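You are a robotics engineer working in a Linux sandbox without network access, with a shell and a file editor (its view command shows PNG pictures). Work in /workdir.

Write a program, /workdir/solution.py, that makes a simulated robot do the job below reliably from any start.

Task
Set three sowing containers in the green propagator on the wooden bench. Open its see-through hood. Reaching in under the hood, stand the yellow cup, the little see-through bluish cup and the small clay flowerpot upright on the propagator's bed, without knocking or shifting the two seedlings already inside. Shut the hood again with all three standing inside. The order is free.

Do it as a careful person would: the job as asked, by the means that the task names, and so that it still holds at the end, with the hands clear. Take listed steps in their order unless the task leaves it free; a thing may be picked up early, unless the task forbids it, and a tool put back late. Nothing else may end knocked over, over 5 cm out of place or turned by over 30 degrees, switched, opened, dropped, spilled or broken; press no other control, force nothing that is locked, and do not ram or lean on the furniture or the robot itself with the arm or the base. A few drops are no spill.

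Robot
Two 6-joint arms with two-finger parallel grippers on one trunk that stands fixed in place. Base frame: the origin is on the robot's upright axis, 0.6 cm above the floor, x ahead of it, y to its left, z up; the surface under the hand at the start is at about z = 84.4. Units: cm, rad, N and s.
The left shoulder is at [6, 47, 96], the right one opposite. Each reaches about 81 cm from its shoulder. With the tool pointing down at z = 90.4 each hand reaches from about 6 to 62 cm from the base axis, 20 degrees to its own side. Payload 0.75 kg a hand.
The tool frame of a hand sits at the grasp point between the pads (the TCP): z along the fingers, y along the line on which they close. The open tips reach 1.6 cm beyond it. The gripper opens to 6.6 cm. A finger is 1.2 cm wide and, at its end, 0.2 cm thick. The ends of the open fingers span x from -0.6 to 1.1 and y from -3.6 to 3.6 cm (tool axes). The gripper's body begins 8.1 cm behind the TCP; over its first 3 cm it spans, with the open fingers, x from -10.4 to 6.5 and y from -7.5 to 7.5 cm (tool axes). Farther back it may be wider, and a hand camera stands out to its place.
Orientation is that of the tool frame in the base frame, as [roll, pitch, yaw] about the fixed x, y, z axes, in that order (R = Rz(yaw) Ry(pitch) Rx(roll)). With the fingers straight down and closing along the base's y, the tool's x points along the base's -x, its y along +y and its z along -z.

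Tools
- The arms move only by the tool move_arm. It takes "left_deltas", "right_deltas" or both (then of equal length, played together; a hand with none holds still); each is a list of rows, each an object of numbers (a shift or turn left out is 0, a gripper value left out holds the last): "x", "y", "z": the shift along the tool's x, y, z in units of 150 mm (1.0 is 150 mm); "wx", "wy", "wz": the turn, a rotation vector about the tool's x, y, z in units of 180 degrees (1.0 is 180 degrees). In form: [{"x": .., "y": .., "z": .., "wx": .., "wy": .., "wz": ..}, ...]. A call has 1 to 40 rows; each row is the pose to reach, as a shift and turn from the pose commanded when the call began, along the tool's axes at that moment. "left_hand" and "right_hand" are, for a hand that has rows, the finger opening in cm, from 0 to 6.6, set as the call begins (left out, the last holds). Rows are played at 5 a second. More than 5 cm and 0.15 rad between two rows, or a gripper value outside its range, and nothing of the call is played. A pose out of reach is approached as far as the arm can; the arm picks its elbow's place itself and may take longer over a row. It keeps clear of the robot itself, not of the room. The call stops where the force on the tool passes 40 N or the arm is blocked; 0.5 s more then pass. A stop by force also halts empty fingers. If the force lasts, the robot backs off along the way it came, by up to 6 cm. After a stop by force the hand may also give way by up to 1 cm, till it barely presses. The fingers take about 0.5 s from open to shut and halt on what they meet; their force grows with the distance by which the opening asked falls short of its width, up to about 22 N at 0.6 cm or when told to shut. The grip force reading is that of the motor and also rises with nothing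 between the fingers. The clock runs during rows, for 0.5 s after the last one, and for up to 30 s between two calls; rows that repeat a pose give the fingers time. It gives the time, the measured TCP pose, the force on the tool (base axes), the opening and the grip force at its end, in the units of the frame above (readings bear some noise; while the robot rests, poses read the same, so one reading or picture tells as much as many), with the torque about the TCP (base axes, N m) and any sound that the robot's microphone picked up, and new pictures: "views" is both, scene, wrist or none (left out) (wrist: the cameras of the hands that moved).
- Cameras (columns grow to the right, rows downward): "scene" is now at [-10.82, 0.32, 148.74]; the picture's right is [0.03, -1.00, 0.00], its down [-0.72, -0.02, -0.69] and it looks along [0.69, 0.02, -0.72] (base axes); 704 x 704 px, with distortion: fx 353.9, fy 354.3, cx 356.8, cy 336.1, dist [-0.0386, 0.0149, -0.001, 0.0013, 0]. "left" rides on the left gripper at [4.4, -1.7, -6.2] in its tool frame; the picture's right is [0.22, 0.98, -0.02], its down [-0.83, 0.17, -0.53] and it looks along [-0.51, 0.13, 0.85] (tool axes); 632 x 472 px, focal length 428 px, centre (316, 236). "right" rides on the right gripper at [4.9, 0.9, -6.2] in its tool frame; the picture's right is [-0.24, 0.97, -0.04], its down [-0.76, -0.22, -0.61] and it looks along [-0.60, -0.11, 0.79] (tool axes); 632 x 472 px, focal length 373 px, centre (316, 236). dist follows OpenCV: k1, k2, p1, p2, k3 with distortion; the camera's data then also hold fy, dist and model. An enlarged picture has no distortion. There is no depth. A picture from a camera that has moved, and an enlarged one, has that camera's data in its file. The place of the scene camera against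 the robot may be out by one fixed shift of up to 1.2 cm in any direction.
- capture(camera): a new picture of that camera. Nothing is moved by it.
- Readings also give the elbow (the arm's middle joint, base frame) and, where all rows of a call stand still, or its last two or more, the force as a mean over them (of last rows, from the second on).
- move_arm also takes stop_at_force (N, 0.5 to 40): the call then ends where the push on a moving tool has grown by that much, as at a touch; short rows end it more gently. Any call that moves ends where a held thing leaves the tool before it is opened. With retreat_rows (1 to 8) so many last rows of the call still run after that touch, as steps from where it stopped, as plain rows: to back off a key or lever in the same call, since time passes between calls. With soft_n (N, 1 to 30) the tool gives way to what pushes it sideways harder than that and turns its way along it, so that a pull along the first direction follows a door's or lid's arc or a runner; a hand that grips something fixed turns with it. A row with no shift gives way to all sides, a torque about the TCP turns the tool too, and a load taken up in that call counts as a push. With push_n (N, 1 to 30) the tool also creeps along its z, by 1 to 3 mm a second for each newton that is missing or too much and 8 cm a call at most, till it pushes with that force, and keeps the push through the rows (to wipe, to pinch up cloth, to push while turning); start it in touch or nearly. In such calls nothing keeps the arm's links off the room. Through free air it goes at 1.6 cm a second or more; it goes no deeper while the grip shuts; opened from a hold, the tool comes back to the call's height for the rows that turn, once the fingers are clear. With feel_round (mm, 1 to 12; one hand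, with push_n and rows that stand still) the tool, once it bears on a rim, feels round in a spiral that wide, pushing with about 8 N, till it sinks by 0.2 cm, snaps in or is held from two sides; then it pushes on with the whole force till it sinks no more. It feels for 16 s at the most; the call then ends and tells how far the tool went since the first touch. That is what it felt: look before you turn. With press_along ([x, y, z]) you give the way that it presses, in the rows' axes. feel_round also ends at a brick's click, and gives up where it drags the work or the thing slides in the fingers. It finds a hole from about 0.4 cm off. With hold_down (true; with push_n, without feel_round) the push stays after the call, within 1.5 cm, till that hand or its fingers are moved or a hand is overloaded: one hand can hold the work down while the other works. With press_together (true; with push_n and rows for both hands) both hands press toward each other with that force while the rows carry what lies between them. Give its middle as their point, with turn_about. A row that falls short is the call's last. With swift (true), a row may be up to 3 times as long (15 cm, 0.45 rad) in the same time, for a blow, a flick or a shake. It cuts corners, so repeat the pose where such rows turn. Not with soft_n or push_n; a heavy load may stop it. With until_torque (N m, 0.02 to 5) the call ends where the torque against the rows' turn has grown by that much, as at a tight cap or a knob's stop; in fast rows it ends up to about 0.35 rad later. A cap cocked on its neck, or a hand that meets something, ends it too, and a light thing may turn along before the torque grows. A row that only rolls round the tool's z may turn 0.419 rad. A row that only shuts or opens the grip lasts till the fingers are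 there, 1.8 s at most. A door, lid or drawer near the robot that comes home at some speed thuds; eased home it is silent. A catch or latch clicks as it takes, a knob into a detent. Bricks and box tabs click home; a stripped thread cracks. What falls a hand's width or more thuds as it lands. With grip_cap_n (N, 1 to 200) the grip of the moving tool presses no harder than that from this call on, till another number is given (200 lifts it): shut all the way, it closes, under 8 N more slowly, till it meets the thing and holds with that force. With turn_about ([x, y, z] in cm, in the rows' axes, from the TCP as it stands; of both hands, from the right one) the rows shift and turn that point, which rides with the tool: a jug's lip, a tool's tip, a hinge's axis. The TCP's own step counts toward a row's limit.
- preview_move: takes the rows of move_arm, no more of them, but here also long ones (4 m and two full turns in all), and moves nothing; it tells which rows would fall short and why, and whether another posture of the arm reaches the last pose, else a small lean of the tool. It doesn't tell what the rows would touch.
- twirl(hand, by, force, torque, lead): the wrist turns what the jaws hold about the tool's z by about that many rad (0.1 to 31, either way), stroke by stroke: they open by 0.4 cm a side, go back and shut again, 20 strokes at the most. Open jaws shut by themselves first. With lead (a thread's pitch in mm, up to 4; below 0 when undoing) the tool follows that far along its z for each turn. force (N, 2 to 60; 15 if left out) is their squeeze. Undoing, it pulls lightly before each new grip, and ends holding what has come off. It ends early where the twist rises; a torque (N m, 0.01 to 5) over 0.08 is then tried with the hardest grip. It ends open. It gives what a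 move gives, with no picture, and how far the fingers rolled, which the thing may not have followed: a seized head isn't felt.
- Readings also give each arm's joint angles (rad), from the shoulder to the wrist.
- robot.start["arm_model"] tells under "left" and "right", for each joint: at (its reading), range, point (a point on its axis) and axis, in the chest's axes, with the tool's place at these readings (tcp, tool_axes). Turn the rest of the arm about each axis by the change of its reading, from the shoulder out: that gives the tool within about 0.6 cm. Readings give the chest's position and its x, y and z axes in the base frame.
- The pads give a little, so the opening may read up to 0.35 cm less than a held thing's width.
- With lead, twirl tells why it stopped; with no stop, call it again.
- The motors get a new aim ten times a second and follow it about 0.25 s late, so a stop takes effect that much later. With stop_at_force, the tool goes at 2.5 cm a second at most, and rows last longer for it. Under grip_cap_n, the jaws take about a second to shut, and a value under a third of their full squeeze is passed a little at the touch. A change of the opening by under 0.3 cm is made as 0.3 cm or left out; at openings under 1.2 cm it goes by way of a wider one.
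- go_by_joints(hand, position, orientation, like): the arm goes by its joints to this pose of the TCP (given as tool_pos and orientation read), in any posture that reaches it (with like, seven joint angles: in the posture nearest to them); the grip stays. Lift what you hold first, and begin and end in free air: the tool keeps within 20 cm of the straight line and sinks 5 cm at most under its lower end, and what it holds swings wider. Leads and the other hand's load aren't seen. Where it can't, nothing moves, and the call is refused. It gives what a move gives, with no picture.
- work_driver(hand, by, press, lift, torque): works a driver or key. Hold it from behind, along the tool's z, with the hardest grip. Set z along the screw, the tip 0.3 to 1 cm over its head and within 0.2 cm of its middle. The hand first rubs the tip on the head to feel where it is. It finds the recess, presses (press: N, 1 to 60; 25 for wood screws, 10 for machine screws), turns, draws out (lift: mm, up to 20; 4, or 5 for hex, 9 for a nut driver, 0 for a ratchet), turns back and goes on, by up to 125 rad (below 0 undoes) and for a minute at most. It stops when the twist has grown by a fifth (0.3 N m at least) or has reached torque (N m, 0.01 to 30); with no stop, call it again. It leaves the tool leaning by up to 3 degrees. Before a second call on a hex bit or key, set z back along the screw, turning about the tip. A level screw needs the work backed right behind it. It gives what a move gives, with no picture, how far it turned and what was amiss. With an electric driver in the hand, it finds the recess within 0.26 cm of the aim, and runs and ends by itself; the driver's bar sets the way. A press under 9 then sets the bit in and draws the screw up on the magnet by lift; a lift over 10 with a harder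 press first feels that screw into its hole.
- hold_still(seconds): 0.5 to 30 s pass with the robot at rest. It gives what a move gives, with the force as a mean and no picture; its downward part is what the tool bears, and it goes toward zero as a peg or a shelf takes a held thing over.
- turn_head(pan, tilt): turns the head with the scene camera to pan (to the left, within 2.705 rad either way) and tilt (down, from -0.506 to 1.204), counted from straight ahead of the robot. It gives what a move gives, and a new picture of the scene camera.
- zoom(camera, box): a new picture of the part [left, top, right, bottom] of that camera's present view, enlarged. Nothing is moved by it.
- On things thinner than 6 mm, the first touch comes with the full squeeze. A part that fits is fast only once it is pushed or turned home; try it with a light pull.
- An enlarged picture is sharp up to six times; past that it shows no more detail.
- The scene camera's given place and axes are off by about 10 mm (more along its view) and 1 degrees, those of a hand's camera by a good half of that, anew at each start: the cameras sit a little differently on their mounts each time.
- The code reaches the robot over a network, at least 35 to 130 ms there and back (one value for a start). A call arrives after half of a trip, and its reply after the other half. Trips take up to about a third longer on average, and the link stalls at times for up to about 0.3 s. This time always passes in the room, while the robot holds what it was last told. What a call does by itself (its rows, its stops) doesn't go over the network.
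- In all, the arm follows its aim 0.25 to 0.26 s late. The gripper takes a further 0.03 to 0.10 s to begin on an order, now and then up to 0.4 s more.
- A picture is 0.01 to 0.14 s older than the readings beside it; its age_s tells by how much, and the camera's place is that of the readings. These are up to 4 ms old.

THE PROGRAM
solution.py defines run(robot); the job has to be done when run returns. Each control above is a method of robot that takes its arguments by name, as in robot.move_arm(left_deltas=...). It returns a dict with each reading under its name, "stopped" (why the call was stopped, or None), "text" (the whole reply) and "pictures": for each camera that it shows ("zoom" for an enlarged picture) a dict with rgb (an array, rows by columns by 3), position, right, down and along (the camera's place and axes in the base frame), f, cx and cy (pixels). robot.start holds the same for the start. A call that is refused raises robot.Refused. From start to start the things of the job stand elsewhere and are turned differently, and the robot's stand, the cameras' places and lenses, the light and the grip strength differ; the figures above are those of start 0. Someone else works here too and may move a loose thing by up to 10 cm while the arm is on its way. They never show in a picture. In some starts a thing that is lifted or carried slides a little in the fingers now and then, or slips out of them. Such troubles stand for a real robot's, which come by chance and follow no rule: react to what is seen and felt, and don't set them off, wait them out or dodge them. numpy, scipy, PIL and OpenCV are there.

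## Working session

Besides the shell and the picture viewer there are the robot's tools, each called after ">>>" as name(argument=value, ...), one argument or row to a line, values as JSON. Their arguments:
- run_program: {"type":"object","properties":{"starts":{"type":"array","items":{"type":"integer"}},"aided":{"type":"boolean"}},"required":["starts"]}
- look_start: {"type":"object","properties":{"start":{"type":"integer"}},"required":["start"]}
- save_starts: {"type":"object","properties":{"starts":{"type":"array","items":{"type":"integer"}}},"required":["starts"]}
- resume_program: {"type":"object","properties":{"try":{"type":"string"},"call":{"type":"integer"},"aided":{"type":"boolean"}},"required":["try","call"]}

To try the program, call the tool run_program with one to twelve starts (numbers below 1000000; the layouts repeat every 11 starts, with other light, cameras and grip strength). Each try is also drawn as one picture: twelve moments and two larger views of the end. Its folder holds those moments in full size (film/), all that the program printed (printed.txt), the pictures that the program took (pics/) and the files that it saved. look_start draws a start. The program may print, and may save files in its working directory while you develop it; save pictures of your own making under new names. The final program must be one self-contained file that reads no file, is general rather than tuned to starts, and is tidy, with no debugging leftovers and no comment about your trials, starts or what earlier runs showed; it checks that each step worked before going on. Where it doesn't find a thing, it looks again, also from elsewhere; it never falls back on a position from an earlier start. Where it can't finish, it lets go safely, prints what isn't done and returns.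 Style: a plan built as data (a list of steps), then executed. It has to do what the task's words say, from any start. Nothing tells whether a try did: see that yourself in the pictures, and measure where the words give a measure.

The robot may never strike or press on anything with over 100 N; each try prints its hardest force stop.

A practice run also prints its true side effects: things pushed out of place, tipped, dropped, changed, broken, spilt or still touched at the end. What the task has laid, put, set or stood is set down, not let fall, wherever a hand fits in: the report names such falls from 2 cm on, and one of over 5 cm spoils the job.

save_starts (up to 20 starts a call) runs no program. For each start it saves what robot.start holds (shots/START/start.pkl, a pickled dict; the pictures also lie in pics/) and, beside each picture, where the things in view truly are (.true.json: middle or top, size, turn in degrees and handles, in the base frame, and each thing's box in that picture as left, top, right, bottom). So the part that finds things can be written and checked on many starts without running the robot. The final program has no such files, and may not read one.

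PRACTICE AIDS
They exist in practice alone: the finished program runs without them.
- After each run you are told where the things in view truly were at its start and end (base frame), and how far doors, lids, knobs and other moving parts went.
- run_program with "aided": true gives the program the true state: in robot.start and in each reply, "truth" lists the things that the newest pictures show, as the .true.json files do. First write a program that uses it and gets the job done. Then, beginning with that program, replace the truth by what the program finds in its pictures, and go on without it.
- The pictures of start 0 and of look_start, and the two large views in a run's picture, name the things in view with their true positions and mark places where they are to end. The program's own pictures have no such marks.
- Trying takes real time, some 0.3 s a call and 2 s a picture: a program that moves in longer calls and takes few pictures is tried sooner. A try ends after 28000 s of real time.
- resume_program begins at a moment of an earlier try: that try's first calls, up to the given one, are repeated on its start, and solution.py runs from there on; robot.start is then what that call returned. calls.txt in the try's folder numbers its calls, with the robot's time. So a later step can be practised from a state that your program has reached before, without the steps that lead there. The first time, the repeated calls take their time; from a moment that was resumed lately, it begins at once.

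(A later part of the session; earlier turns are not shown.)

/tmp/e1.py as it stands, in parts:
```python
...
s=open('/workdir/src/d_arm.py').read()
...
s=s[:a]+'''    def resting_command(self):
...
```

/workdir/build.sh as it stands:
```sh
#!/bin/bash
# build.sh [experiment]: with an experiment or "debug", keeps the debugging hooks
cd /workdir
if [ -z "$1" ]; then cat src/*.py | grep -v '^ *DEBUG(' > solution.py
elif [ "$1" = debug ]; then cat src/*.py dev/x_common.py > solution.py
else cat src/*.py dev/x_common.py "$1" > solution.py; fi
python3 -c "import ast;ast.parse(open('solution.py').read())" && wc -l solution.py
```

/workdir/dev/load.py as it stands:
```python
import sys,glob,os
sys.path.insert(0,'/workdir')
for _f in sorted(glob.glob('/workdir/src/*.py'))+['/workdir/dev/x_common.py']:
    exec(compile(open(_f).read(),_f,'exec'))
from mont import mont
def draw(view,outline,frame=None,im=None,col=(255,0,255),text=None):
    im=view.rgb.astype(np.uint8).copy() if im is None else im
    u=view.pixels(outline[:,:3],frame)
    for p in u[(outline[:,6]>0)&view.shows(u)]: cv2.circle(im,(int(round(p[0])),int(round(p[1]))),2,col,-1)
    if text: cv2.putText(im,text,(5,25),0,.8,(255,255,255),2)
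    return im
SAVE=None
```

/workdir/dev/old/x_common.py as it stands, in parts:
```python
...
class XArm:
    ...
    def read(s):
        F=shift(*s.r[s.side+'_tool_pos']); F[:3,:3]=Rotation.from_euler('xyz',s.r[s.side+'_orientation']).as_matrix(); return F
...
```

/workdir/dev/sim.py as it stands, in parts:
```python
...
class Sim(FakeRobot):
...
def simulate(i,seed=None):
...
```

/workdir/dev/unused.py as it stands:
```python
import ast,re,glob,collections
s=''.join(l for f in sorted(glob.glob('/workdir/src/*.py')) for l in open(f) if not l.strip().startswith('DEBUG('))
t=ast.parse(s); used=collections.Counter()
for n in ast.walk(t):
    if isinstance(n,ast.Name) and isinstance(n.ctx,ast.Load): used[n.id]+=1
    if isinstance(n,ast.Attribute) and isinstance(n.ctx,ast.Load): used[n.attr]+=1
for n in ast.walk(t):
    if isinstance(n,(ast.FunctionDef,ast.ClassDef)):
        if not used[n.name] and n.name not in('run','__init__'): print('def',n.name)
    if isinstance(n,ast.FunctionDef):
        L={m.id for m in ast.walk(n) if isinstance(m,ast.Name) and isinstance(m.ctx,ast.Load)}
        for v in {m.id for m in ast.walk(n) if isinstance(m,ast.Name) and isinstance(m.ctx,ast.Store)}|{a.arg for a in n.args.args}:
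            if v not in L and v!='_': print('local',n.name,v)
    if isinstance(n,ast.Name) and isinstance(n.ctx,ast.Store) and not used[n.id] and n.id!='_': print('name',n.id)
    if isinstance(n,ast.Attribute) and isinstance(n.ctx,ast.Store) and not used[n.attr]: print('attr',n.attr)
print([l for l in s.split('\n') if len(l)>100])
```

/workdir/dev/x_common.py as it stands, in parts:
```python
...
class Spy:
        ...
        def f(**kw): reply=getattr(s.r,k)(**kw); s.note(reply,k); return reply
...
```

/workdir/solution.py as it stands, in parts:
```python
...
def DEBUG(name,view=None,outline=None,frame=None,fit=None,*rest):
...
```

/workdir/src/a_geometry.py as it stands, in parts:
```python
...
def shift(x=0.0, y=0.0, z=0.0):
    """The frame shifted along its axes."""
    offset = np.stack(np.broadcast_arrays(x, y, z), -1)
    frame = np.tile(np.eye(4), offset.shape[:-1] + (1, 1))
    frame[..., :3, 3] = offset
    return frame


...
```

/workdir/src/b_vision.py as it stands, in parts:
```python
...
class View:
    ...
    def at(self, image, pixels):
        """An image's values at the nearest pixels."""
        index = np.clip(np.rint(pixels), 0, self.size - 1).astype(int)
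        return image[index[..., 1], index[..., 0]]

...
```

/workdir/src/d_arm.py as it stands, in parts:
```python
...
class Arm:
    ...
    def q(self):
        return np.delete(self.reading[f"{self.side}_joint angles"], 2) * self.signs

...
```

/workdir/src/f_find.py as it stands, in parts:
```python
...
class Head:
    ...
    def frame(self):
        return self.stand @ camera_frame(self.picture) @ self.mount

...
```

```bash
cd /workdir; tail -qn1 runs/031_*/debug.txt; cat dev/sim.py sim2.sh; python -c "import coverage" ; nproc
```

```text
END 531.6 1984
END 534.9 1113
END 504.4 1100
import load as L
from g1 import *
L.SAG=L.SAG*0; L.FRICTION=L.FRICTION*0
TRAVEL=L.travel; SHORT=L.shortest_route
class Sim(FakeRobot):
    class Refused(Exception): pass
    def __init__(s,i):
        super().__init__(i); s.r=dict(s.start); s.arms={d:Arm(s,d) for d in SIDES}; s.q={d:a.q for d,a in s.arms.items()}; s.t=0; s.low=[]
    def reply(s):
        for d,a in s.arms.items(): s.r[d+'_joint angles']=np.insert(s.q[d]*a.signs,2,0)
        s.r['stopped']=None; s.r['text']=''; return dict(s.r)
    def move_arm(s,**kw):
        for d,a in s.arms.items():
            if d+'_deltas' in kw:
                rows=kw[d+'_deltas']; s.t+=len(rows)*.2+.6; M=np.array([[r[k] for k in ROW_KEYS] for r in rows])*ROW_UNITS
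                q=joints_for(links(s.q[d])[2]@frame_of(M)); assert in_range(q,-.06).all(),q; s.q[d]=q[-1]; s.low.append(round(float(q[:,2].min()),2)) if len(rows)<8 and abs(M).max()<1e-6 else 0; s.r[d+'_width']=max(.5,kw[d+'_hand'])
        return s.reply()
    def go_by_joints(s,hand,like,**kw): s.q[hand]=np.delete(like,2)*s.arms[hand].signs; s.jumps+=1; return s.reply()
def simulate(i,seed=None):
    r=Sim(i); sc,stand=truth_scene(truth(i)); rng=np.random.default_rng(seed); log=[]
    f=sc.clutter.filled.any(2); g=Clutter.centres()[:,:,0]; f=f|(ndimage.binary_dilation(f,iterations=3)&(g[...,1]<-60))|((g[...,0]>15)&(g[...,1]>-12))|((g[...,0]>-8)&(g[...,1]>28))
    sc=replace(sc,clutter=Clutter(np.repeat(f[...,None],32,2),sc.clutter.bare))
    if seed is not None:
        k=CONTAINERS[rng.integers(3)]; p=sc.containers[k]
        for _ in range(100):
            a=rng.uniform(0,7); s=(p.foot+rng.uniform(4,10)*np.array([np.cos(a),np.sin(a),0]))[None]
            if sc.clutter.room(s)[0]>5 and base_distance(s)[0]>4 and gap_to_pots(p,s,sc)[0]>1: sc=sc.with_pot(p.at(shift(*s[0]))); log.append('moved %s %s'%(k.name[:4],s[0,:2])); break
    if seed is not None and seed>=100:
        sc,stand=truth_scene(truth(i)); log=[]; from h4 import parked; arms=parked(i)[1]
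        f='/tmp/plan%d.pkl'%i
        if not os.path.exists(f): pickle.dump([(CONTAINERS.index(p.kind),m.spot) for p,m in choose_moves(arms,list(sc.containers.values()),replace(sc,hood_angle=HOOD_OPEN))],open(f,'wb'))
        M=pickle.load(open(f,'rb')); n=rng.integers(3); sc=replace(sc,hood_angle=HOOD_OPEN)
        for k,s in M[:n]: sc=sc.with_pot(sc.containers[CONTAINERS[k]].at(shift(*s)))
        k=CONTAINERS[M[n][0]]; p=sc.containers[k]
        while 1:
            g=ground_under(np.array([rng.uniform(-14,12),rng.uniform(-42,-5),0])); l=p.lying(g,rng.uniform(0,6.28)); w=place(l.frame,l.rings())
            if sc.without(k).thing_distance(w).min()>.3 and ground_distance(w).min()>-.3 and (g[2]==0 or (abs(g[:2])<[10,18]).all()): break
        sc=sc.with_pot(l); log.append('TROUBLE lying %s #%d %s mouth %.0f'%(k.name[:4],n,g,np.degrees(np.arctan2(l.frame[1,2],l.frame[0,2]))))
    def locate(job):
        job.scene=sc
        for a in job.arms: a.stand=stand
    def fit_looks(arm,looks,h): arm.sightings=looks
    L.ATTEMPTS=5
    def look(arm,pot,spread): return pot[0].varied(rng.normal(size=7)*spread*(.4 if arm.load else .4)*[1,1,bool(arm.load),1,1,1,1])
    risk=[]
    def travel2(arm,route,scene,speed):
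        if arm.load:
            f=(arm.tool(route)@arm.load.frame)[:,:3,3]; d=length(np.diff(f,axis=0)); f=f[1:]
            risk.append([d.sum(),d[(f[:,0]<-11)&(f[:,2]>4)].sum(),d[(f[:,0]<-18)].sum(),f[:,2].max(initial=0)])
        TRAVEL(arm,route,scene,speed)
    L.travel=travel2; its=[]
    def short2(nodes,costs,passage):
        its.append(0)
        def p(a,b): its[-1]+=1; return passage(a,b)
        return SHORT(nodes,costs,p)
    L.shortest_route=short2
    def dbg(name,*a):
        if name in('planned','TROUBLE','narrow route','arrangement') or name=='swing' and a[1]>3 or name=='carry route' and not a[1]: log.append(' '.join(map(str,(name,)+a)))
    L.locate_propagator=locate; L.fit_looks=fit_looks; L.wood_tone=lambda *a:np.zeros(3); L.seedlings_in=lambda v:sc.seedlings; L.look_at_hood=lambda j:0
    L.find_container=lambda j,k:0; L.check_containers=L.seems_gone=lambda *a,**k:0; Job.note_clutter=lambda j:0; L.look_from_hand=look; L.DEBUG=dbg; L.print=lambda *a:log.append(str(a[0])) if not isinstance(a[0],Exception) else 0
    class V: eye=np.zeros(3)
    Arm.view=lambda s:V(); Head.close_view=lambda *a:V()
    t0=time.time(); L._run(r); print('==',i,seed,'robot %.0f cpu %.0f elbow %s'%(r.t,time.time()-t0,sorted(set(r.low))[:2]),'carried/front/brink',np.sum(risk,0)[:3].round() if risk else 0,sorted(its)[-4:],'top',np.max(risk,0)[3].round() if risk else 0,log[-1][:60])
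    if VERBOSE or any('TROUBLE' in l for l in log): print('\n'.join('     '+l for l in log[:-1] if VERBOSE or 'planned' not in l))
VERBOSE='-v' in sys.argv
if __name__=='__main__':
    for a in sys.argv[1:]:
        if a!='-v': simulate(*map(int,a.split(':')))
#!/bin/bash
export OMP_NUM_THREADS=1 OPENBLAS_NUM_THREADS=1
cd /workdir; (timeout ${T:-560} python3 -u dev/sim.py $1 > /tmp/a.txt 2>&1 & timeout ${T:-560} python3 -u dev/sim.py $2 > /tmp/b.txt 2>&1; wait); cat /tmp/a.txt /tmp/b.txt | sed 's/array//g' | cut -c1-220
2Traceback (most recent call last):
  File "<string>", line 1, in <module>
    import coverage
ModuleNotFoundError: No module named 'coverage'
```

```bash
cd /workdir && cat > dev/fuzz.py <<'E'
import sys; sys.path.insert(0,'/workdir/dev')
import sim as S, load as L, numpy as np, pickle, io, contextlib, re
from collections import Counter
hit=set()
def tr(f,e,a):
    if not f.f_code.co_filename.startswith('/workdir/src'): return None
    def loc(f,e,a): hit.add((f.f_code.co_filename,f.f_lineno)); return loc
    return loc
move=S.Sim.move_arm
def faulty(s,**kw):
    d='left' if 'left_deltas' in kw else 'right'; rows=kw[d+'_deltas']
    p=.25 if s.q[d][2]<L.STRETCHED_ELBOW and len(rows)>8 else .012
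    if rng.random()<p:
        kw[d+'_deltas']=rows[:rng.integers(1,len(rows)+1)]; r=move(s,**kw)
        r['stopped']='stopped in row 3: force over 40 N' if p>.1 or rng.random()<.5 else 'stopped: the held thing left the tool'
        if 'left the' in r['stopped'] and kw[d+'_hand']==0: r[d+'_width']=0.
        return r
    return move(s,**kw)
S.Sim.move_arm=faulty
check=L.check_load
def sliding(arm):
    check(arm)
    if rng.random()<.08: arm.load=arm.load.at(arm.load.frame@L.shift(z=-rng.uniform(.5,1.5)))
L.check_load=sliding
for a in sys.argv[2:]:
    rng=np.random.default_rng(abs(hash(a))%999); out=io.StringIO()
    sys.settrace(tr)
    try:
        with contextlib.redirect_stdout(out): S.simulate(*map(int,a.split(':')))
    except Exception:
        import traceback; out.write(traceback.format_exc()[-700:])
    sys.settrace(None)
    t=out.getvalue(); print(t if 'Error' in t else a+' '+t.split('\n')[0][-45:]+' | '+'; '.join(re.findall(r"TROUBLE Couldn't (\w+ \w+).*?: (?!.*stopped)(.*)",t) and [': '.join(x) for x in re.findall(r"TROUBLE Couldn't (\w+ \w+)[^:]*: (?!.*stopped)(.*)",t)]),t.count('TROUBLE'),flush=True)
    pickle.dump(hit,open('/tmp/hit%s.pkl'%sys.argv[1],'wb'))
E
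export OMP_NUM_THREADS=1 OPENBLAS_NUM_THREADS=1; (timeout 1700 python dev/fuzz.py a 0 1 6 9 3:7 2:101 4 5:103 6:2 > /tmp/a.txt 2>&1 & timeout 1700 python dev/fuzz.py b 10 8 7:3 3 9:5 0:104 1:4 6:105 4:9 > /tmp/b.txt 2>&1; wait); cut -c1-260 /tmp/a.txt /tmp/b.txt
```

```text
Still running in the background as job /tmp/bash_jobs.1000/9de79af18208 (pid 11507).
```

```bash
cd /workdir && cat src/j_choose.py src/g_calibrate.py
```

```text
# --------------------------------------------------------------------------------------
# Choosing grips and places. A container is pinched by its wall, one finger inside, with
# the hand leaning back so that it passes under the open hood.
# --------------------------------------------------------------------------------------

PINCH_OPENING, BACK_OFF, LIFT = 3.0, 3.5, 1.4
FINGER_TIP = np.array([0.25, 0.0, 1.6])
TIP_HALF_WIDTH, FINGER_TAPER = 0.55, 0.3
HEADINGS = np.radians(np.arange(-180, 180, 15))
PINCHES = list(itertools.product((1, -1), np.radians([15, 25, 33, 41, 49, 58]), (0, np.pi)))
STOPOVER_COST, AWKWARD_COST, LOW_CAMERA_COST, FRONT_WAY_COST, NO_WAY_COST = 7, 8, 1, 3, 50


@dataclass
class Move:
    """A way to take a pot and stand it on a spot."""
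    cost: float
    spot: np.ndarray
    arm: Arm = None
    grasp: np.ndarray = None  # the tool's frame in the pot's
    stopover: object = None   # a move that has to bring the pot within reach first


def pinch_depth(pot, lean):
    """How far below the rim a leaning fingertip fits, with the finger clear of the wall."""
    chord = 1.2 * (pot.radius - pot.kind.wall) - 2 * TIP_HALF_WIDTH * np.cos(lean)
    return np.clip(chord / np.tan(lean + FINGER_TAPER) - TIP_HALF_WIDTH * np.sin(lean), 0.6, 2.2)


def pinch_frame(pot, side, lean, roll):
    """The tool's frame, in the pot's, with the fingers on either side of the wall."""
    depth = pinch_depth(pot, lean)
    ahead = 0.3 * min((depth + TIP_HALF_WIDTH * np.sin(lean)) * np.tan(lean + FINGER_TAPER),
                      pot.radius)
    z0, r0, z1, r1 = pot.kind.profile[-1]
    taper = np.arctan2((r1 - r0) * pot.radius, (z1 - z0) * pot.height)
    return (shift(0, side * (pot.radius - pot.kind.wall / 2 - 0.1), pot.height)
            @ turn(X, -side * taper) @ shift(ahead, 0, -depth) @ turn(Y, np.pi - lean)
            @ turn(Z, roll) @ shift(*-FINGER_TIP))


def tightness(gap):
    """What a narrow gap costs."""
    return np.where(gap > 0.5, 7 / np.clip(gap, 0.5, 5) ** 2, np.inf)


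def posture_cost(q):
    """What it costs to come near a straight wrist, a stretched elbow or a joint's end."""
    spare = np.minimum(q - JOINT_RANGE[:, 0], JOINT_RANGE[:, 1] - q).min(-1)
    spare = np.minimum(spare - 0.04, q[..., 4] - BENT_WRIST)
    stretch = 28 * np.maximum(STRETCHED_ELBOW - 0.05 - q[..., 2], 0)
    return np.where(spare > 0, 40 * np.maximum(0.25 - spare, 0) ** 2 + stretch, np.inf)


def holding_cost(arm, tools, scene):
    """What it costs to have the hand at tool frames, lifted and backed off; and the joints."""
    flat = tools.reshape(-1, 4, 4)
    costs = np.zeros(len(flat))
    for tool in scene.awkward:
        costs += AWKWARD_COST * ((length(flat[:, :3, 3] - tool[:3, 3]) < 3)
                                 & ((flat * tool)[:, :3, :3].sum((1, 2)) > 2.8))
    clear = flat @ shift(z=-BACK_OFF)
    for frames in (flat, shift(z=LIFT) @ flat, clear, drawn_back(clear, 3, 0.5)):
        left = np.isfinite(costs)
        q = arm.joints(frames[left])
        costs[left] = np.maximum(costs[left], posture_cost(q)
                                 + tightness(arm.clearance(q, scene, PINCH_OPENING)))
    return costs.reshape(tools.shape[:-2]), np.nan_to_num(arm.joints(tools))


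def turning_cost(start, end):
    """What a carry costs; the wrist can't roll past its end with the pot upright."""
    change = end - start
    roll = np.maximum(np.abs(change[..., 3] + change[..., 5]), np.abs(change[..., 3]))
    return np.where(roll < 2.8, 0.5 * joint_distance(start, end) + 0.1 * roll ** 3, np.inf)


def weakness(pot):
    """What it costs to rely on each of the pinches."""
    _, leans, rolls = np.array(PINCHES).T[..., None]
    return (2 * (2.2 - pinch_depth(pot, leans)) ** 2 + LOW_CAMERA_COST * (rolls == 0)
            + (110 if pot.kind.heavy else 60) * np.maximum(leans - 0.87, 0))


def ways_to_take(arm, frame, grasps, scene):
    """The costs and joints for grasps of a pot, and the grasps: turned a bit if all are hard."""
    ways = []
    for nudge in np.radians([0, 5, -5]):
        nudged = turn(Z, nudge) @ grasps
        ways.append((*holding_cost(arm, frame @ nudged, scene), nudged))
        if ways[0][0].min() < 2:
            break
    best = np.argmin([costs for costs, _, _ in ways], 0)
    return [np.array(values)[(best, *np.indices(best.shape))] for values in zip(*ways)]


def moves_to(arms, pot, spots, scene, stopovers=()):
    """For each spot, the best move of a pot to it: straight, or by way of a stopover."""
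    scene = scene.without(pot.kind)
    grasps = turn(Z, HEADINGS) @ np.array([pinch_frame(pot, *pinch) for pinch in PINCHES])[:, None]
    risks = weakness(pot) * np.where(spots[:, Z, None, None] > 0, 1, 0.3)
    moves = [Move(np.inf, spot) for spot in spots]
    for arm in arms:
        leaving = None
        for stopover in (None, *stopovers):
            start = shift(*stopover.spot) if stopover else pot.frame
            taking, here, taken = ways_to_take(arm, start, grasps, scene)
            taking += STOPOVER_COST + stopover.cost if stopover else 0
            if not np.isfinite(taking).any():
                continue
            if leaving is None:
                leaving, there = holding_cost(arm, shift(*spots.T)[:, None, None] @ grasps, scene)
            for index in np.flatnonzero(np.isfinite(leaving).any((1, 2))):
                carrying = turning_cost(here[:, None], there[index, :, :, None])
                costs = taking + risks[index] + (leaving[index, :, :, None] + carrying).min(1)
                best = np.unravel_index(np.argmin(costs), costs.shape)
                if costs[best] < moves[index].cost:
                    moves[index] = Move(costs[best], spots[index], arm, taken[best], stopover)
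    return moves


def stopovers_at(arms, pot, spots, scene):
    """The moves that can stand a pot on these spots of the bench for the time being."""
    spots = np.reshape(spots, (-1, 3))
    spots = spots[gap_to_pots(pot, spots, scene) > 3]
    return [move for move in moves_to(arms, pot, spots, scene) if move.arm]


def handy_stopovers(arms, pot, now, then):
    """For each arm, the move that stands the pot now where that arm takes it best then."""
    spots = grid(np.arange(-14, 12, 4), np.arange(-65, 50, 4), [0])
    moves = stopovers_at(arms, pot, spots[(now.clutter.room(spots) > pot.radius + 2.5)
                                          & (base_distance(spots) > pot.radius + 3)], now)
    spots = np.reshape([move.spot for move in moves], (-1, 3))
    grasps = np.array([pinch_frame(pot, *pinch) for pinch in PINCHES if pinch[1] > 0.5])
    tools = shift(*spots.T)[:, None, None] @ turn(Z, HEADINGS) @ grasps[:, None]
    found = []
    for arm in arms:
        taking = holding_cost(arm, tools, then.without(pot.kind))[0].min(2)
        costs = (np.minimum(taking, 20).mean(1) + taking.min(1) + 0.05 * length(spots)
                 + [move.cost for move in moves])
        if np.isfinite(costs).any():
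            found.append(moves[np.argmin(costs)])
    return found


def rescue_move(arms, pot, opened):
    """The move that fetches a pot forward while the hood is shut, if the open one bars it."""
    def cheapest(now):
        return min(handy_stopovers(arms, pot, now, opened), key=lambda move: move.cost,
                   default=Move(np.inf, None))

    if pot.middle[X] < 0 or not 0 < base_distance(pot.middle * [1, 1, 0]) < 35:
        return None
    move = cheapest(replace(opened, hood_angle=0.0))
    barred = cheapest(opened.without(*CONTAINERS)).cost > move.cost + STOPOVER_COST
    return move if barred else None


def gap_to_hood(pot, spots):
    """How near the swinging hood comes to the pot on each spot."""
    wall = spots[:, None] + pot.rings(count=16)
    return np.min([hood_distance(wall, a).min(1) for a in np.linspace(0, HOOD_OPEN, 25)], 0)


def is_set(pot):
    """Whether a pot stands upright on the bed, where the hood can be shut over it."""
    return (pot.tilt < 0.15 and abs(pot.foot[Z] - BED_HEIGHT) < 1
            and (np.abs(pot.foot[:2]) + pot.foot_radius < BED_HALF + 0.3).all()
            and gap_to_hood(pot, pot.foot[None])[0] > 0.3)


def narrowness(pot, spots, scene):
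    """What it costs to have a pot stand on each spot of the bed."""
    return (tightness(gap_to_hood(pot, spots) - 0.2)
            + tightness(gap_to_pots(pot, spots, scene) - 0.3))


def bed_spots(pot, scene):
    spots = grid(np.r_[-7.4:-4:0.8, -3:7:1.5], np.arange(-15.6, 15.7, 1.2), [BED_HEIGHT])
    return spots[np.isfinite(narrowness(pot, spots, scene))]


def entry_cost(pot, spot, scene):
    """What the way between the others to a spot costs: over the bed, round its front, or none."""
    for foremost, cost in ((0.5 - BED_HALF[X], 0), (-22, FRONT_WAY_COST)):
        xs, ys = np.arange(foremost, 8, 0.5), np.arange(-21, 17.1, 0.5)
        places = grid(xs, ys, [BED_HEIGHT])
        lanes, _ = ndimage.label((gap_to_pots(pot, places, scene) > 0.7).reshape(len(xs), len(ys)))
        lane = lanes.flat[np.argmin(length(places - spot))]
        if lane > 0 and lane == lanes[0, 0]:
            return cost
    return NO_WAY_COST


def arrangements(pots, choices, scene):
    """One move of its choices for each pot, with their cost: the best unlike sets first."""
    shapes = np.where(np.eye(len(pots)), -1, 1)
    spots = [np.reshape([move.spot for move in moves], (*shape, 3))
             for moves, shape in zip(choices, shapes)]
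    total = sum(np.reshape(narrowness(pot, these.reshape(-1, 3), scene)
                           + [move.cost for move in moves], shape)
                for pot, these, moves, shape in zip(pots, spots, choices, shapes))
    for (a, here), (b, there) in itertools.combinations(zip(pots, spots), 2):
        total = total + tightness(length(here - there) - a.radius - b.radius - 0.2)
    while np.isfinite(total).any():
        best = np.unravel_index(np.argmin(total), total.shape)
        moves = [moves[index] for moves, index in zip(choices, best)]
        yield total[best], moves
        total[sum(length(these - move.spot) for these, move in zip(spots, moves)) < 6] = np.inf


def best_order(arms, pots, spots, scene, stops):
    """The cost of the best order for pots with given spots, and their moves in that order."""
    def worked_out(order):
        state = scene
        for done, index in enumerate(order):
            pot, spot = pots[index], spots[index]
            key = index, frozenset(order[:done])
            if key not in known:
                stopovers = stopovers_at(arms, pot, stops[index], state)
                known[key], = moves_to(arms, pot, spot[None], state, stopovers)
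                known[key].cost += entry_cost(pot, spot, state)
            yield pot, known[key]
            state = state.with_pot(pot.at(shift(*spot)))

    def cost(moves):
        return sum(move.cost + 0.02 * rank * move.spot[X] for rank, (_, move) in enumerate(moves))

    known = {}
    best = min((list(worked_out(order)) for order in itertools.permutations(range(len(pots)))),
               key=cost)
    return cost(best), best


def choose_moves(arms, pots, scene):
    """The pots in the best order, each with its move to the bed."""
    emptied, choices, stops = scene.without(*[pot.kind for pot in pots]), [], []
    for pot in pots:
        stopovers = [move for now in (scene, emptied)
                     for move in handy_stopovers(arms, pot, now, now)]
        stops.append(np.unique([move.spot for move in stopovers], axis=0))
        moves = moves_to(arms, pot, bed_spots(pot, scene), emptied, stopovers)
        choices.append([move for move in moves if move.arm])
        if not choices[-1]:
            raise Setback(pot.kind, "can't be brought to a free place on the bed")
    best, lowest = None, np.inf
    for rough_cost, moves in itertools.islice(arrangements(pots, choices, scene), 16):
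        if rough_cost > lowest - 1:
            break
        cost, ordered = best_order(arms, pots, [move.spot for move in moves], scene, stops)
        cost += rough_cost - sum(move.cost for move in moves)
        DEBUG('arrangement', round(rough_cost, 1), round(cost, 1))
        if cost < lowest:
            best, lowest = ordered, cost
    if best is None:
        raise Setback(pots[0].kind, "doesn't fit in with the others where the hands reach")
    return best


# --------------------------------------------------------------------------------------
# Calibrating an arm by its hand's pictures of the propagator
# --------------------------------------------------------------------------------------

SIGHTING_NOISE = np.diag(np.repeat([0.08, 0.002], 3) ** 2)
SIGHTINGS_NEEDED, HOOD_DOUBT = 5, 0.012


def camera_slope(arm, q):
    """How the hand camera's frame at joint readings q depends on the arm's errors."""
    back = inverse(arm.camera(q))
    return slopes(lambda errors: motion_of(back @ arm.camera(q, errors)), arm.errors, 1e-6)[1]


def sight_propagator(arm, q, view, hood_angle):
    """How well the propagator fits a view taken at joint readings q, and the sighting."""
    view.frame, slope = arm.camera(q), camera_slope(arm, q)
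    spread = np.sqrt(np.diag(slope @ arm.doubt @ slope.T + 9 * SIGHTING_NOISE))
    base, hood = base_outline(view.eye), hood_outline(hood_angle, view.eye)

    def model(values):
        return (np.vstack([base, carried(hood_frame(values[6]), hood)]),
                view.frame @ frame_of(values[:6]))

    fit = fit_outline(view, model, np.r_[spread, HOOD_DOUBT])
    whole = fit.information / 4
    information = (whole - np.outer(whole[6], whole[6]) / (whole[6, 6] + HOOD_DOUBT ** -2))[:6, :6]
    information = np.linalg.solve(np.eye(6) + information @ SIGHTING_NOISE, information)
    return (fit.support * min(fit.visible / 0.6, 1),
            (q, view.frame @ frame_of(fit.values[:6]), information))


def fit_looks(arm, looks, hood_angle):
    """Calibrates the arm anew, beginning with the looks that fit best by themselves."""
    arm.sightings = []
    arm.calibrate()
    waiting = sorted(looks, key=lambda look: -sight_propagator(arm, *look, hood_angle)[0])
    for least in (0.62, 0.58, 0.52):
        turn_now, waiting = waiting, []
        for q, view in turn_now:
            support, sighting = sight_propagator(arm, q, view, hood_angle)
            DEBUG('sighting', view, propagator_outline(hood_angle, view.eye), sighting[1], None, round(support, 2))
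            if support > least:
                arm.sightings.append(sighting)
                arm.calibrate()
            else:
                waiting.append((q, view))
    DEBUG('misses', [round(m @ i @ m, 1) for q, f, i in arm.sightings for m in [motion_of(inverse(f) @ arm.camera(q))]])
    for q, view in looks:
        view.frame = arm.camera(q)


def viewing_poses(arm, scene, point, headings, dips, distances, count=1000):
    """Random joint readings, well clear of everything, with the hand's camera on a point."""
    def between(low, high):
        return RANDOM.uniform(low, high, count)

    cameras = (shift(*point) @ turn(Z, between(*headings)) @ turn(Y, between(*dips))
               @ shift(x=-between(*distances)) @ turn(Y, np.pi / 2)
               @ turn(Z, between(-np.pi, np.pi)) @ turn(X, -0.15))
    q = arm.joints(cameras @ inverse(arm.bracket))
    q = q[(q[:, 4] > BENT_WRIST) & in_range(q, 0.15)]
    return q[arm.clearance(q, scene, WIDE_OPEN) > 7]


def calibrate(arm, scene):
    """Looks at the propagator from the poses that tell most about the arm's errors.

    Returns the views.
    """
    def worth(q):
        slope = camera_slope(arm, q)
        gain = np.linalg.slogdet(slope @ inverse(known) @ slope.T + 4 * SIGHTING_NOISE)[1]
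        return gain - 0.6 * joint_distance(arm.q, q)

    middle = np.array([-7.0, 0.0, 8.0])
    nearest = max(33.0, length(arm.root(arm.errors)[:3, 3] - middle) - 62)
    known, looks, arm.opening = np.diag(ERROR_SPREAD ** -2), [], WIDE_OPEN
    for count in (SIGHTINGS_NEEDED + 1, 3, 3):
        for _ in range(count):
            poses = viewing_poses(arm, scene, middle, (-1.5, 1.5), (0.4, 1.3),
                                  (nearest, nearest + 15), 2000)
            if len(poses):
                go(arm, max(poses[:30], key=worth), scene, 6.0)
                looks.append((arm.q, arm.view()))
                slope = camera_slope(arm, arm.q)
                known = known + slope.T @ inverse(4 * SIGHTING_NOISE) @ slope
        fit_looks(arm, looks, scene.hood_angle)
        if len(arm.sightings) >= SIGHTINGS_NEEDED:
            return [view for _, view in looks]
    return []
```

```bash
cd /workdir; J=/tmp/bash_jobs.1000/9de79af18208; for i in $(seq 55); do [ -f $J/rc ] && break; sleep 10; done; cat $J/rc; cut -c1-260 /tmp/a.txt /tmp/b.txt
```

```text
0
0  top 8.0 All three stand under the shut hood. |  1
1  top 8.0 All three stand under the shut hood. |  1
6  top 8.0 All three stand under the shut hood. |  1
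9  top 8.0 All three stand under the shut hood. | carry it: the yellow cup has slid to the fingertips.  2
3:7 the clay flowerpot isn't standing on the bed. | plan the: the clay flowerpot can't be brought to a free place on the bed. ; plan the: the clay flowerpot can't be brought to a free place on the bed. ; plan the: the clay flowerpot can't be brought to a free 
2:101 the clay flowerpot isn't standing on the bed. | plan the: the clay flowerpot can't be brought to a free place on the bed. ; plan the: the clay flowerpot can't be brought to a free place on the bed. ; plan the: the clay flowerpot can't be brought to a fre
4 ellow cup isn't standing on the bed; the blui | plan the: the yellow cup can't be brought to a free place on the bed. ; plan the: the yellow cup can't be brought to a free place on the bed. ; plan the: the yellow cup can't be brought to a free place on the b
5:103 ellow cup isn't standing on the bed; the blui | plan the: the yellow cup can't be brought to a free place on the bed. ; plan the: the yellow cup can't be brought to a free place on the bed. ; plan the: the yellow cup can't be brought to a free place on t
6:2 ellow cup isn't standing on the bed; the blui | plan the: the yellow cup can't be brought to a free place on the bed. ; plan the: the yellow cup can't be brought to a free place on the bed. ; plan the: the yellow cup can't be brought to a free place on the
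10  top 9.0 All three stand under the shut hood. | carry it: the yellow cup has slid to the fingertips. ; carry it: the yellow cup has slid to the fingertips.  3
8  top 9.0 All three stand under the shut hood. |  0
7:3  top 8.0 All three stand under the shut hood. | carry it: the bluish cup has slid to the fingertips.  1
3  top 8.0 All three stand under the shut hood. |  1
9:5  top 8.0 All three stand under the shut hood. | carry it: the yellow cup has slid to the fingertips.  3
0:104 the clay flowerpot isn't standing on the bed. | plan the: the clay flowerpot can't be brought to a free place on the bed. ; plan the: the clay flowerpot can't be brought to a free place on the bed. ; plan the: the clay flowerpot can't be brought to a fre
1:4  top 8.0 All three stand under the shut hood. |  0
6:105 the clay flowerpot isn't standing on the bed. | plan the: the clay flowerpot can't be brought to a free place on the bed. ; plan the: the clay flowerpot can't be brought to a free place on the bed. ; plan the: the clay flowerpot can't be brought to a fre
4:9  top 8.0 All three stand under the shut hood. |  1
```

```bash
cd /workdir && grep "^4 \|^6:2" /tmp/a.txt | cut -c1-700; ./sim2.sh "4" "6:2"; python - <<'E'
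import pickle,ast,glob
hit=pickle.load(open('/tmp/hita.pkl','rb'))|pickle.load(open('/tmp/hitb.pkl','rb'))
for n in 'd_arm e_route j_choose k_act l_run'.split():
    f='/workdir/src/%s.py'%n; src=open(f).read(); lines=src.split('\n')
    for fn in ast.walk(ast.parse(src)):
        if isinstance(fn,ast.FunctionDef):
            st=[s for s in ast.walk(fn) if isinstance(s,ast.stmt) and s is not fn and not (isinstance(s,ast.Expr) and isinstance(s.value,ast.Constant))]
            miss=[s for s in st if not any((f,l) in hit for l in range(s.lineno,s.end_lineno+1)) and not isinstance(s,ast.Raise) and 'DEBUG' not in lines[s.lineno-1]]
            if miss: print(n,fn.name,'ALL' if not any((f,s.lineno) in hit for s in st) else [lines[s.lineno-1].strip()[:50] for s in miss])
E
```

```text
4 ellow cup isn't standing on the bed; the blui | plan the: the yellow cup can't be brought to a free place on the bed. ; plan the: the yellow cup can't be brought to a free place on the bed. ; plan the: the yellow cup can't be brought to a free place on the bed. ; plan the: the bluish cup can't be brought to a free place on the bed.  5
6:2 ellow cup isn't standing on the bed; the blui | plan the: the yellow cup can't be brought to a free place on the bed. ; plan the: the yellow cup can't be brought to a free place on the bed. ; plan the: the yellow cup can't be brought to a free place on the bed. ; plan the: the bluish cup can't be brought to a free place on the bed.  5
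== 4 None robot 288 cpu 120 elbow [0.79, 1.01] carried/front/brink [178.  32.   1.] [29, 71, 94, 611] top 8.0 All three stand under the shut hood.
== 6 2 robot 379 cpu 61 elbow [0.67, 0.88] carried/front/brink [145.  11.   0.] [61, 63, 74, 619] top 8.0 All three stand under the shut hood.
d_arm calibrate ALL
d_arm settle ['self.trim = trim', 'if length((tool - self.tool())[:3, 3]) > 0.9:']
d_arm view ALL
d_arm hide_fingers ALL
e_route free_route ['costs *= 1 + 0.2 * exposure((arm.tool(nodes) @ arm']
k_act look_from_hand ALL
k_act reach_for ['break']
k_act nearest_rest ['return None']
k_act let_go ['job.scene = job.scene.with_pot(pot)', 'arm.slide(pot.drop @ arm.tool(), 2.5, free=False)']
k_act judged ALL
l_run work_plan ['plan += hood_steps(scene, HOOD_SHUT) + moving_step', 'scene = replace(scene, hood_angle=HOOD_SHUT)', 'scene = scene.with_pot(scene.containers[kind].at(s']
```

```bash
cd /workdir && cat dev/h4.py | head -20; sed -n '/^class Clutter/,$p' src/c_things.py; cat >> dev/fuzz.py <<'E'
    changed=[k for k,v in CONST.items() if not np.array_equal(v,getattr(L,k))]
    if changed: print('CHANGED',changed)
E
sed -i 's/^for a in sys.argv\[2:\]:/CONST={k:np.copy(v) for k,v in vars(L).items() if k.isupper() and isinstance(v,(np.ndarray,float,int))}\n&/' dev/fuzz.py
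export OMP_NUM_THREADS=1 OPENBLAS_NUM_THREADS=1; (timeout 560 python dev/fuzz.py c 2:101 6:2 > /tmp/a.txt 2>&1 & timeout 560 python dev/fuzz.py d 3:7 2:101 6:2 > /tmp/b.txt 2>&1; wait); cut -c1-160 /tmp/a.txt /tmp/b.txt
```

```text
from g1 import *
def parked(i):
    sc,arms=setup(i)
    for a in arms: a.reading[a.side+'_joint angles']=np.insert(parking_joints(a)*a.signs,2,0)
    return sc,arms
if __name__=='__main__':
  for i in map(int,sys.argv[1:]):
    sc,arms=parked(i); op=replace(sc,hood_angle=HOOD_OPEN); t0=time.time()
    try: M=choose_moves(arms,list(sc.containers.values()),op)
    except Trouble as e: print(i,e); continue
    print(i,'%.0fs'%(time.time()-t0),[p.foot[:2] for p in sc.seedlings])
    for p,m in M: print('    ',p.kind.name[:6],p.foot[:2],desc(m))
class Clutter:
    """Whatever else stands on the bench, as filled cells of a grid over it."""
    CORNER, CELL, SHAPE = np.array([-30.0, -150.0, 0.0]), 1.5, (64, 140, 32)

    def __init__(self, filled, bare):
        self.filled, self.bare = filled, bare
        self.distances = self.CELL * ndimage.distance_transform_edt(~filled)
        self.rooms = self.CELL * ndimage.distance_transform_edt(bare)

    @classmethod
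    def centres(cls):
        return cls.CORNER + cls.CELL * np.moveaxis(np.indices(cls.SHAPE), 0, -1)

    def look_up(self, table, points):
        cells = np.moveaxis((points - self.CORNER) / self.CELL, -1, 0)[:table.ndim]
        return ndimage.map_coordinates(table, cells, order=1, mode="nearest")

    def distance(self, points):
        outside = box_distance(points, self.CORNER, self.CORNER + self.CELL * np.array(self.SHAPE))
        return np.hypot(self.look_up(self.distances, points), np.maximum(outside, 0))

    def room(self, points):
        """How far the bench was seen to be bare round these points."""
        return self.look_up(self.rooms, points)


@dataclass(frozen=True)
class Scene:
    """What the arms have to keep clear of."""
    hood_angle: float = 0.0
    containers: dict = field(default_factory=dict)
    seedlings: tuple = ()
    clutter: Clutter = None
    clutter_allowance: float = 1.5
    awkward: tuple = ()  # tool frames at which something didn't work

    def with_pot(self, pot):
        """The scene with a container resting where it was last seen."""
        return replace(self, containers={**self.containers, pot.kind: pot.resting()})

    def without(self, *kinds):
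        return replace(self, containers={kind: pot for kind, pot in self.containers.items()
                                         if kind not in kinds})

    def others(self, pot):
        return [*self.seedlings, *self.without(pot.kind).containers.values()]

    def thing_distance(self, points):
        """The distance from all but bench and base, less an allowance for delicate things."""
        distances = [hood_distance(points, self.hood_angle),
                     handle_distance(points, self.hood_angle)]
        distances += [pot.distance(points) for pot in self.containers.values()]
        for pot in self.seedlings:
            leaves = place(pot.frame, [0, 0, pot.height + 1.5])
            distances += [pot.distance(points) - 0.5, length(points - leaves) - 2.5]
        if self.clutter:
            distances.append(self.clutter.distance(points) - self.clutter_allowance)
        return np.min(distances, 0)


def gap_to_pots(pot, spots, scene):
    """How near the seedlings and the other containers are to the pot on each spot."""
    return np.min([length((spots - other.middle)[..., :2]) - pot.radius - other.radius
                   - np.sin(other.tilt) * other.height / 4 for other in scene.others(pot)], 0)


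2:101 top 20.0 All three stand under the shut hood. |  1
CHANGED ['ATTEMPTS']
6:2  top 8.0 All three stand under the shut hood. |  2
CHANGED ['ATTEMPTS']
3:7 ellow cup isn't standing on the bed; the blui | plan the: the clay flowerpot can't be brought to a free place on the bed. ; plan the: the clay flowerpot can
CHANGED ['ATTEMPTS']
2:101 the clay flowerpot isn't standing on the bed. | plan the: the clay flowerpot can't be brought to a free place on the bed. ; plan the: the clay flowerpot c
CHANGED ['ATTEMPTS']
6:2  top 9.0 All three stand under the shut hood. |  1
CHANGED ['ATTEMPTS']
```

```bash
cd /workdir && cat > dev/fuzz2.py <<'E'
import sys; sys.path.insert(0,'/workdir/dev')
import sim as S, load as L, numpy as np
move=S.Sim.move_arm; n=[0]
def faulty(s,**kw):
    n[0]+=1; r=move(s,**kw)
    if n[0]==K: r['stopped']='stopped in row 3: blocked'
    return r
S.Sim.move_arm=faulty
for K in map(int,sys.argv[2:]): n[0]=0; S.simulate(int(sys.argv[1]))
E
export OMP_NUM_THREADS=1 OPENBLAS_NUM_THREADS=1
echo "old harness:"; timeout 200 python dev/fuzz2.py 8 4 | cut -c1-150 | grep -v "^     Couldn" | head -4
sed -i 's/^        job.scene=sc$/        job.scene=replace(sc,seedlings=())/' dev/sim.py
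echo "fixed harness:"; (timeout 500 python dev/fuzz2.py 8 1 4 13 > /tmp/a.txt 2>&1 & timeout 500 python dev/fuzz2.py 8 20 28 31 34 > /tmp/b.txt 2>&1; wait); cat /tmp/a.txt /tmp/b.txt | grep -v "^     Couldn" | sed 's/robot.*top//' | cut -c1-150
```

```text
old harness:
== 8 None robot 34 cpu 1 elbow [] carried/front/brink 0 [1, 8, 18] top 0 Not done: the yellow cup isn't standing on the bed; the blui
     TROUBLE Couldn't calibrate the arms and find the seedlings: the left arm stopped in row 3: blocked. 
     TROUBLE Couldn't plan the next steps: the yellow cup can't be brought to a free place on the bed. 
     TROUBLE Couldn't plan the next steps: the yellow cup can't be brought to a free place on the bed. 
fixed harness:
== 8 None  8.0 All three stand under the shut hood.
     TROUBLE Couldn't swing the arms aside: the left arm stopped in row 3: blocked. 
     narrow route 0.3
     narrow route 0.3
     arrangement 24.4 24.1
== 8 None  8.0 All three stand under the shut hood.
     TROUBLE Couldn't calibrate the arms and find the seedlings: the left arm stopped in row 3: blocked. 
     arrangement 24.4 24.1
== 8 None  8.0 All three stand under the shut hood.
     TROUBLE Couldn't calibrate the arms and find the seedlings: the right arm stopped in row 3: blocked. 
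     narrow route 0.3
     narrow route 1
     arrangement 24.4 24.1
== 8 None  8.0 All three stand under the shut hood.
     TROUBLE Couldn't calibrate the arms and find the seedlings: the right arm stopped in row 3: blocked. 
     arrangement 24.4 24.1
== 8 None  8.0 All three stand under the shut hood.
     TROUBLE Couldn't look round the containers: the right arm stopped in row 3: blocked. 
     arrangement 24.4 24.1
== 8 None  8.0 All three stand under the shut hood.
     narrow route 0.3
     narrow route 0.6
     arrangement 24.4 24.1
     TROUBLE Couldn't open the hood: the hood jammed: stopped in row 3: blocked. 
     arrangement 24.4 24.1
== 8 None  8.0 All three stand under the shut hood.
     arrangement 24.4 24.1
     TROUBLE Couldn't open the hood: the left arm stopped in row 3: blocked. 
     arrangement 23.2 22.9
```

```bash
cd /workdir && ./build.sh && python dev/unused.py; grep -c "DEBUG\|truth" solution.py; awk 'length>100' solution.py | wc -l; grep -n "open(\|imwrite\|pickle" solution.py; python -c "import solution" && cp solution.py dev/old/solution_032.py
```

```text
2411 solution.py
[]
0
0
```

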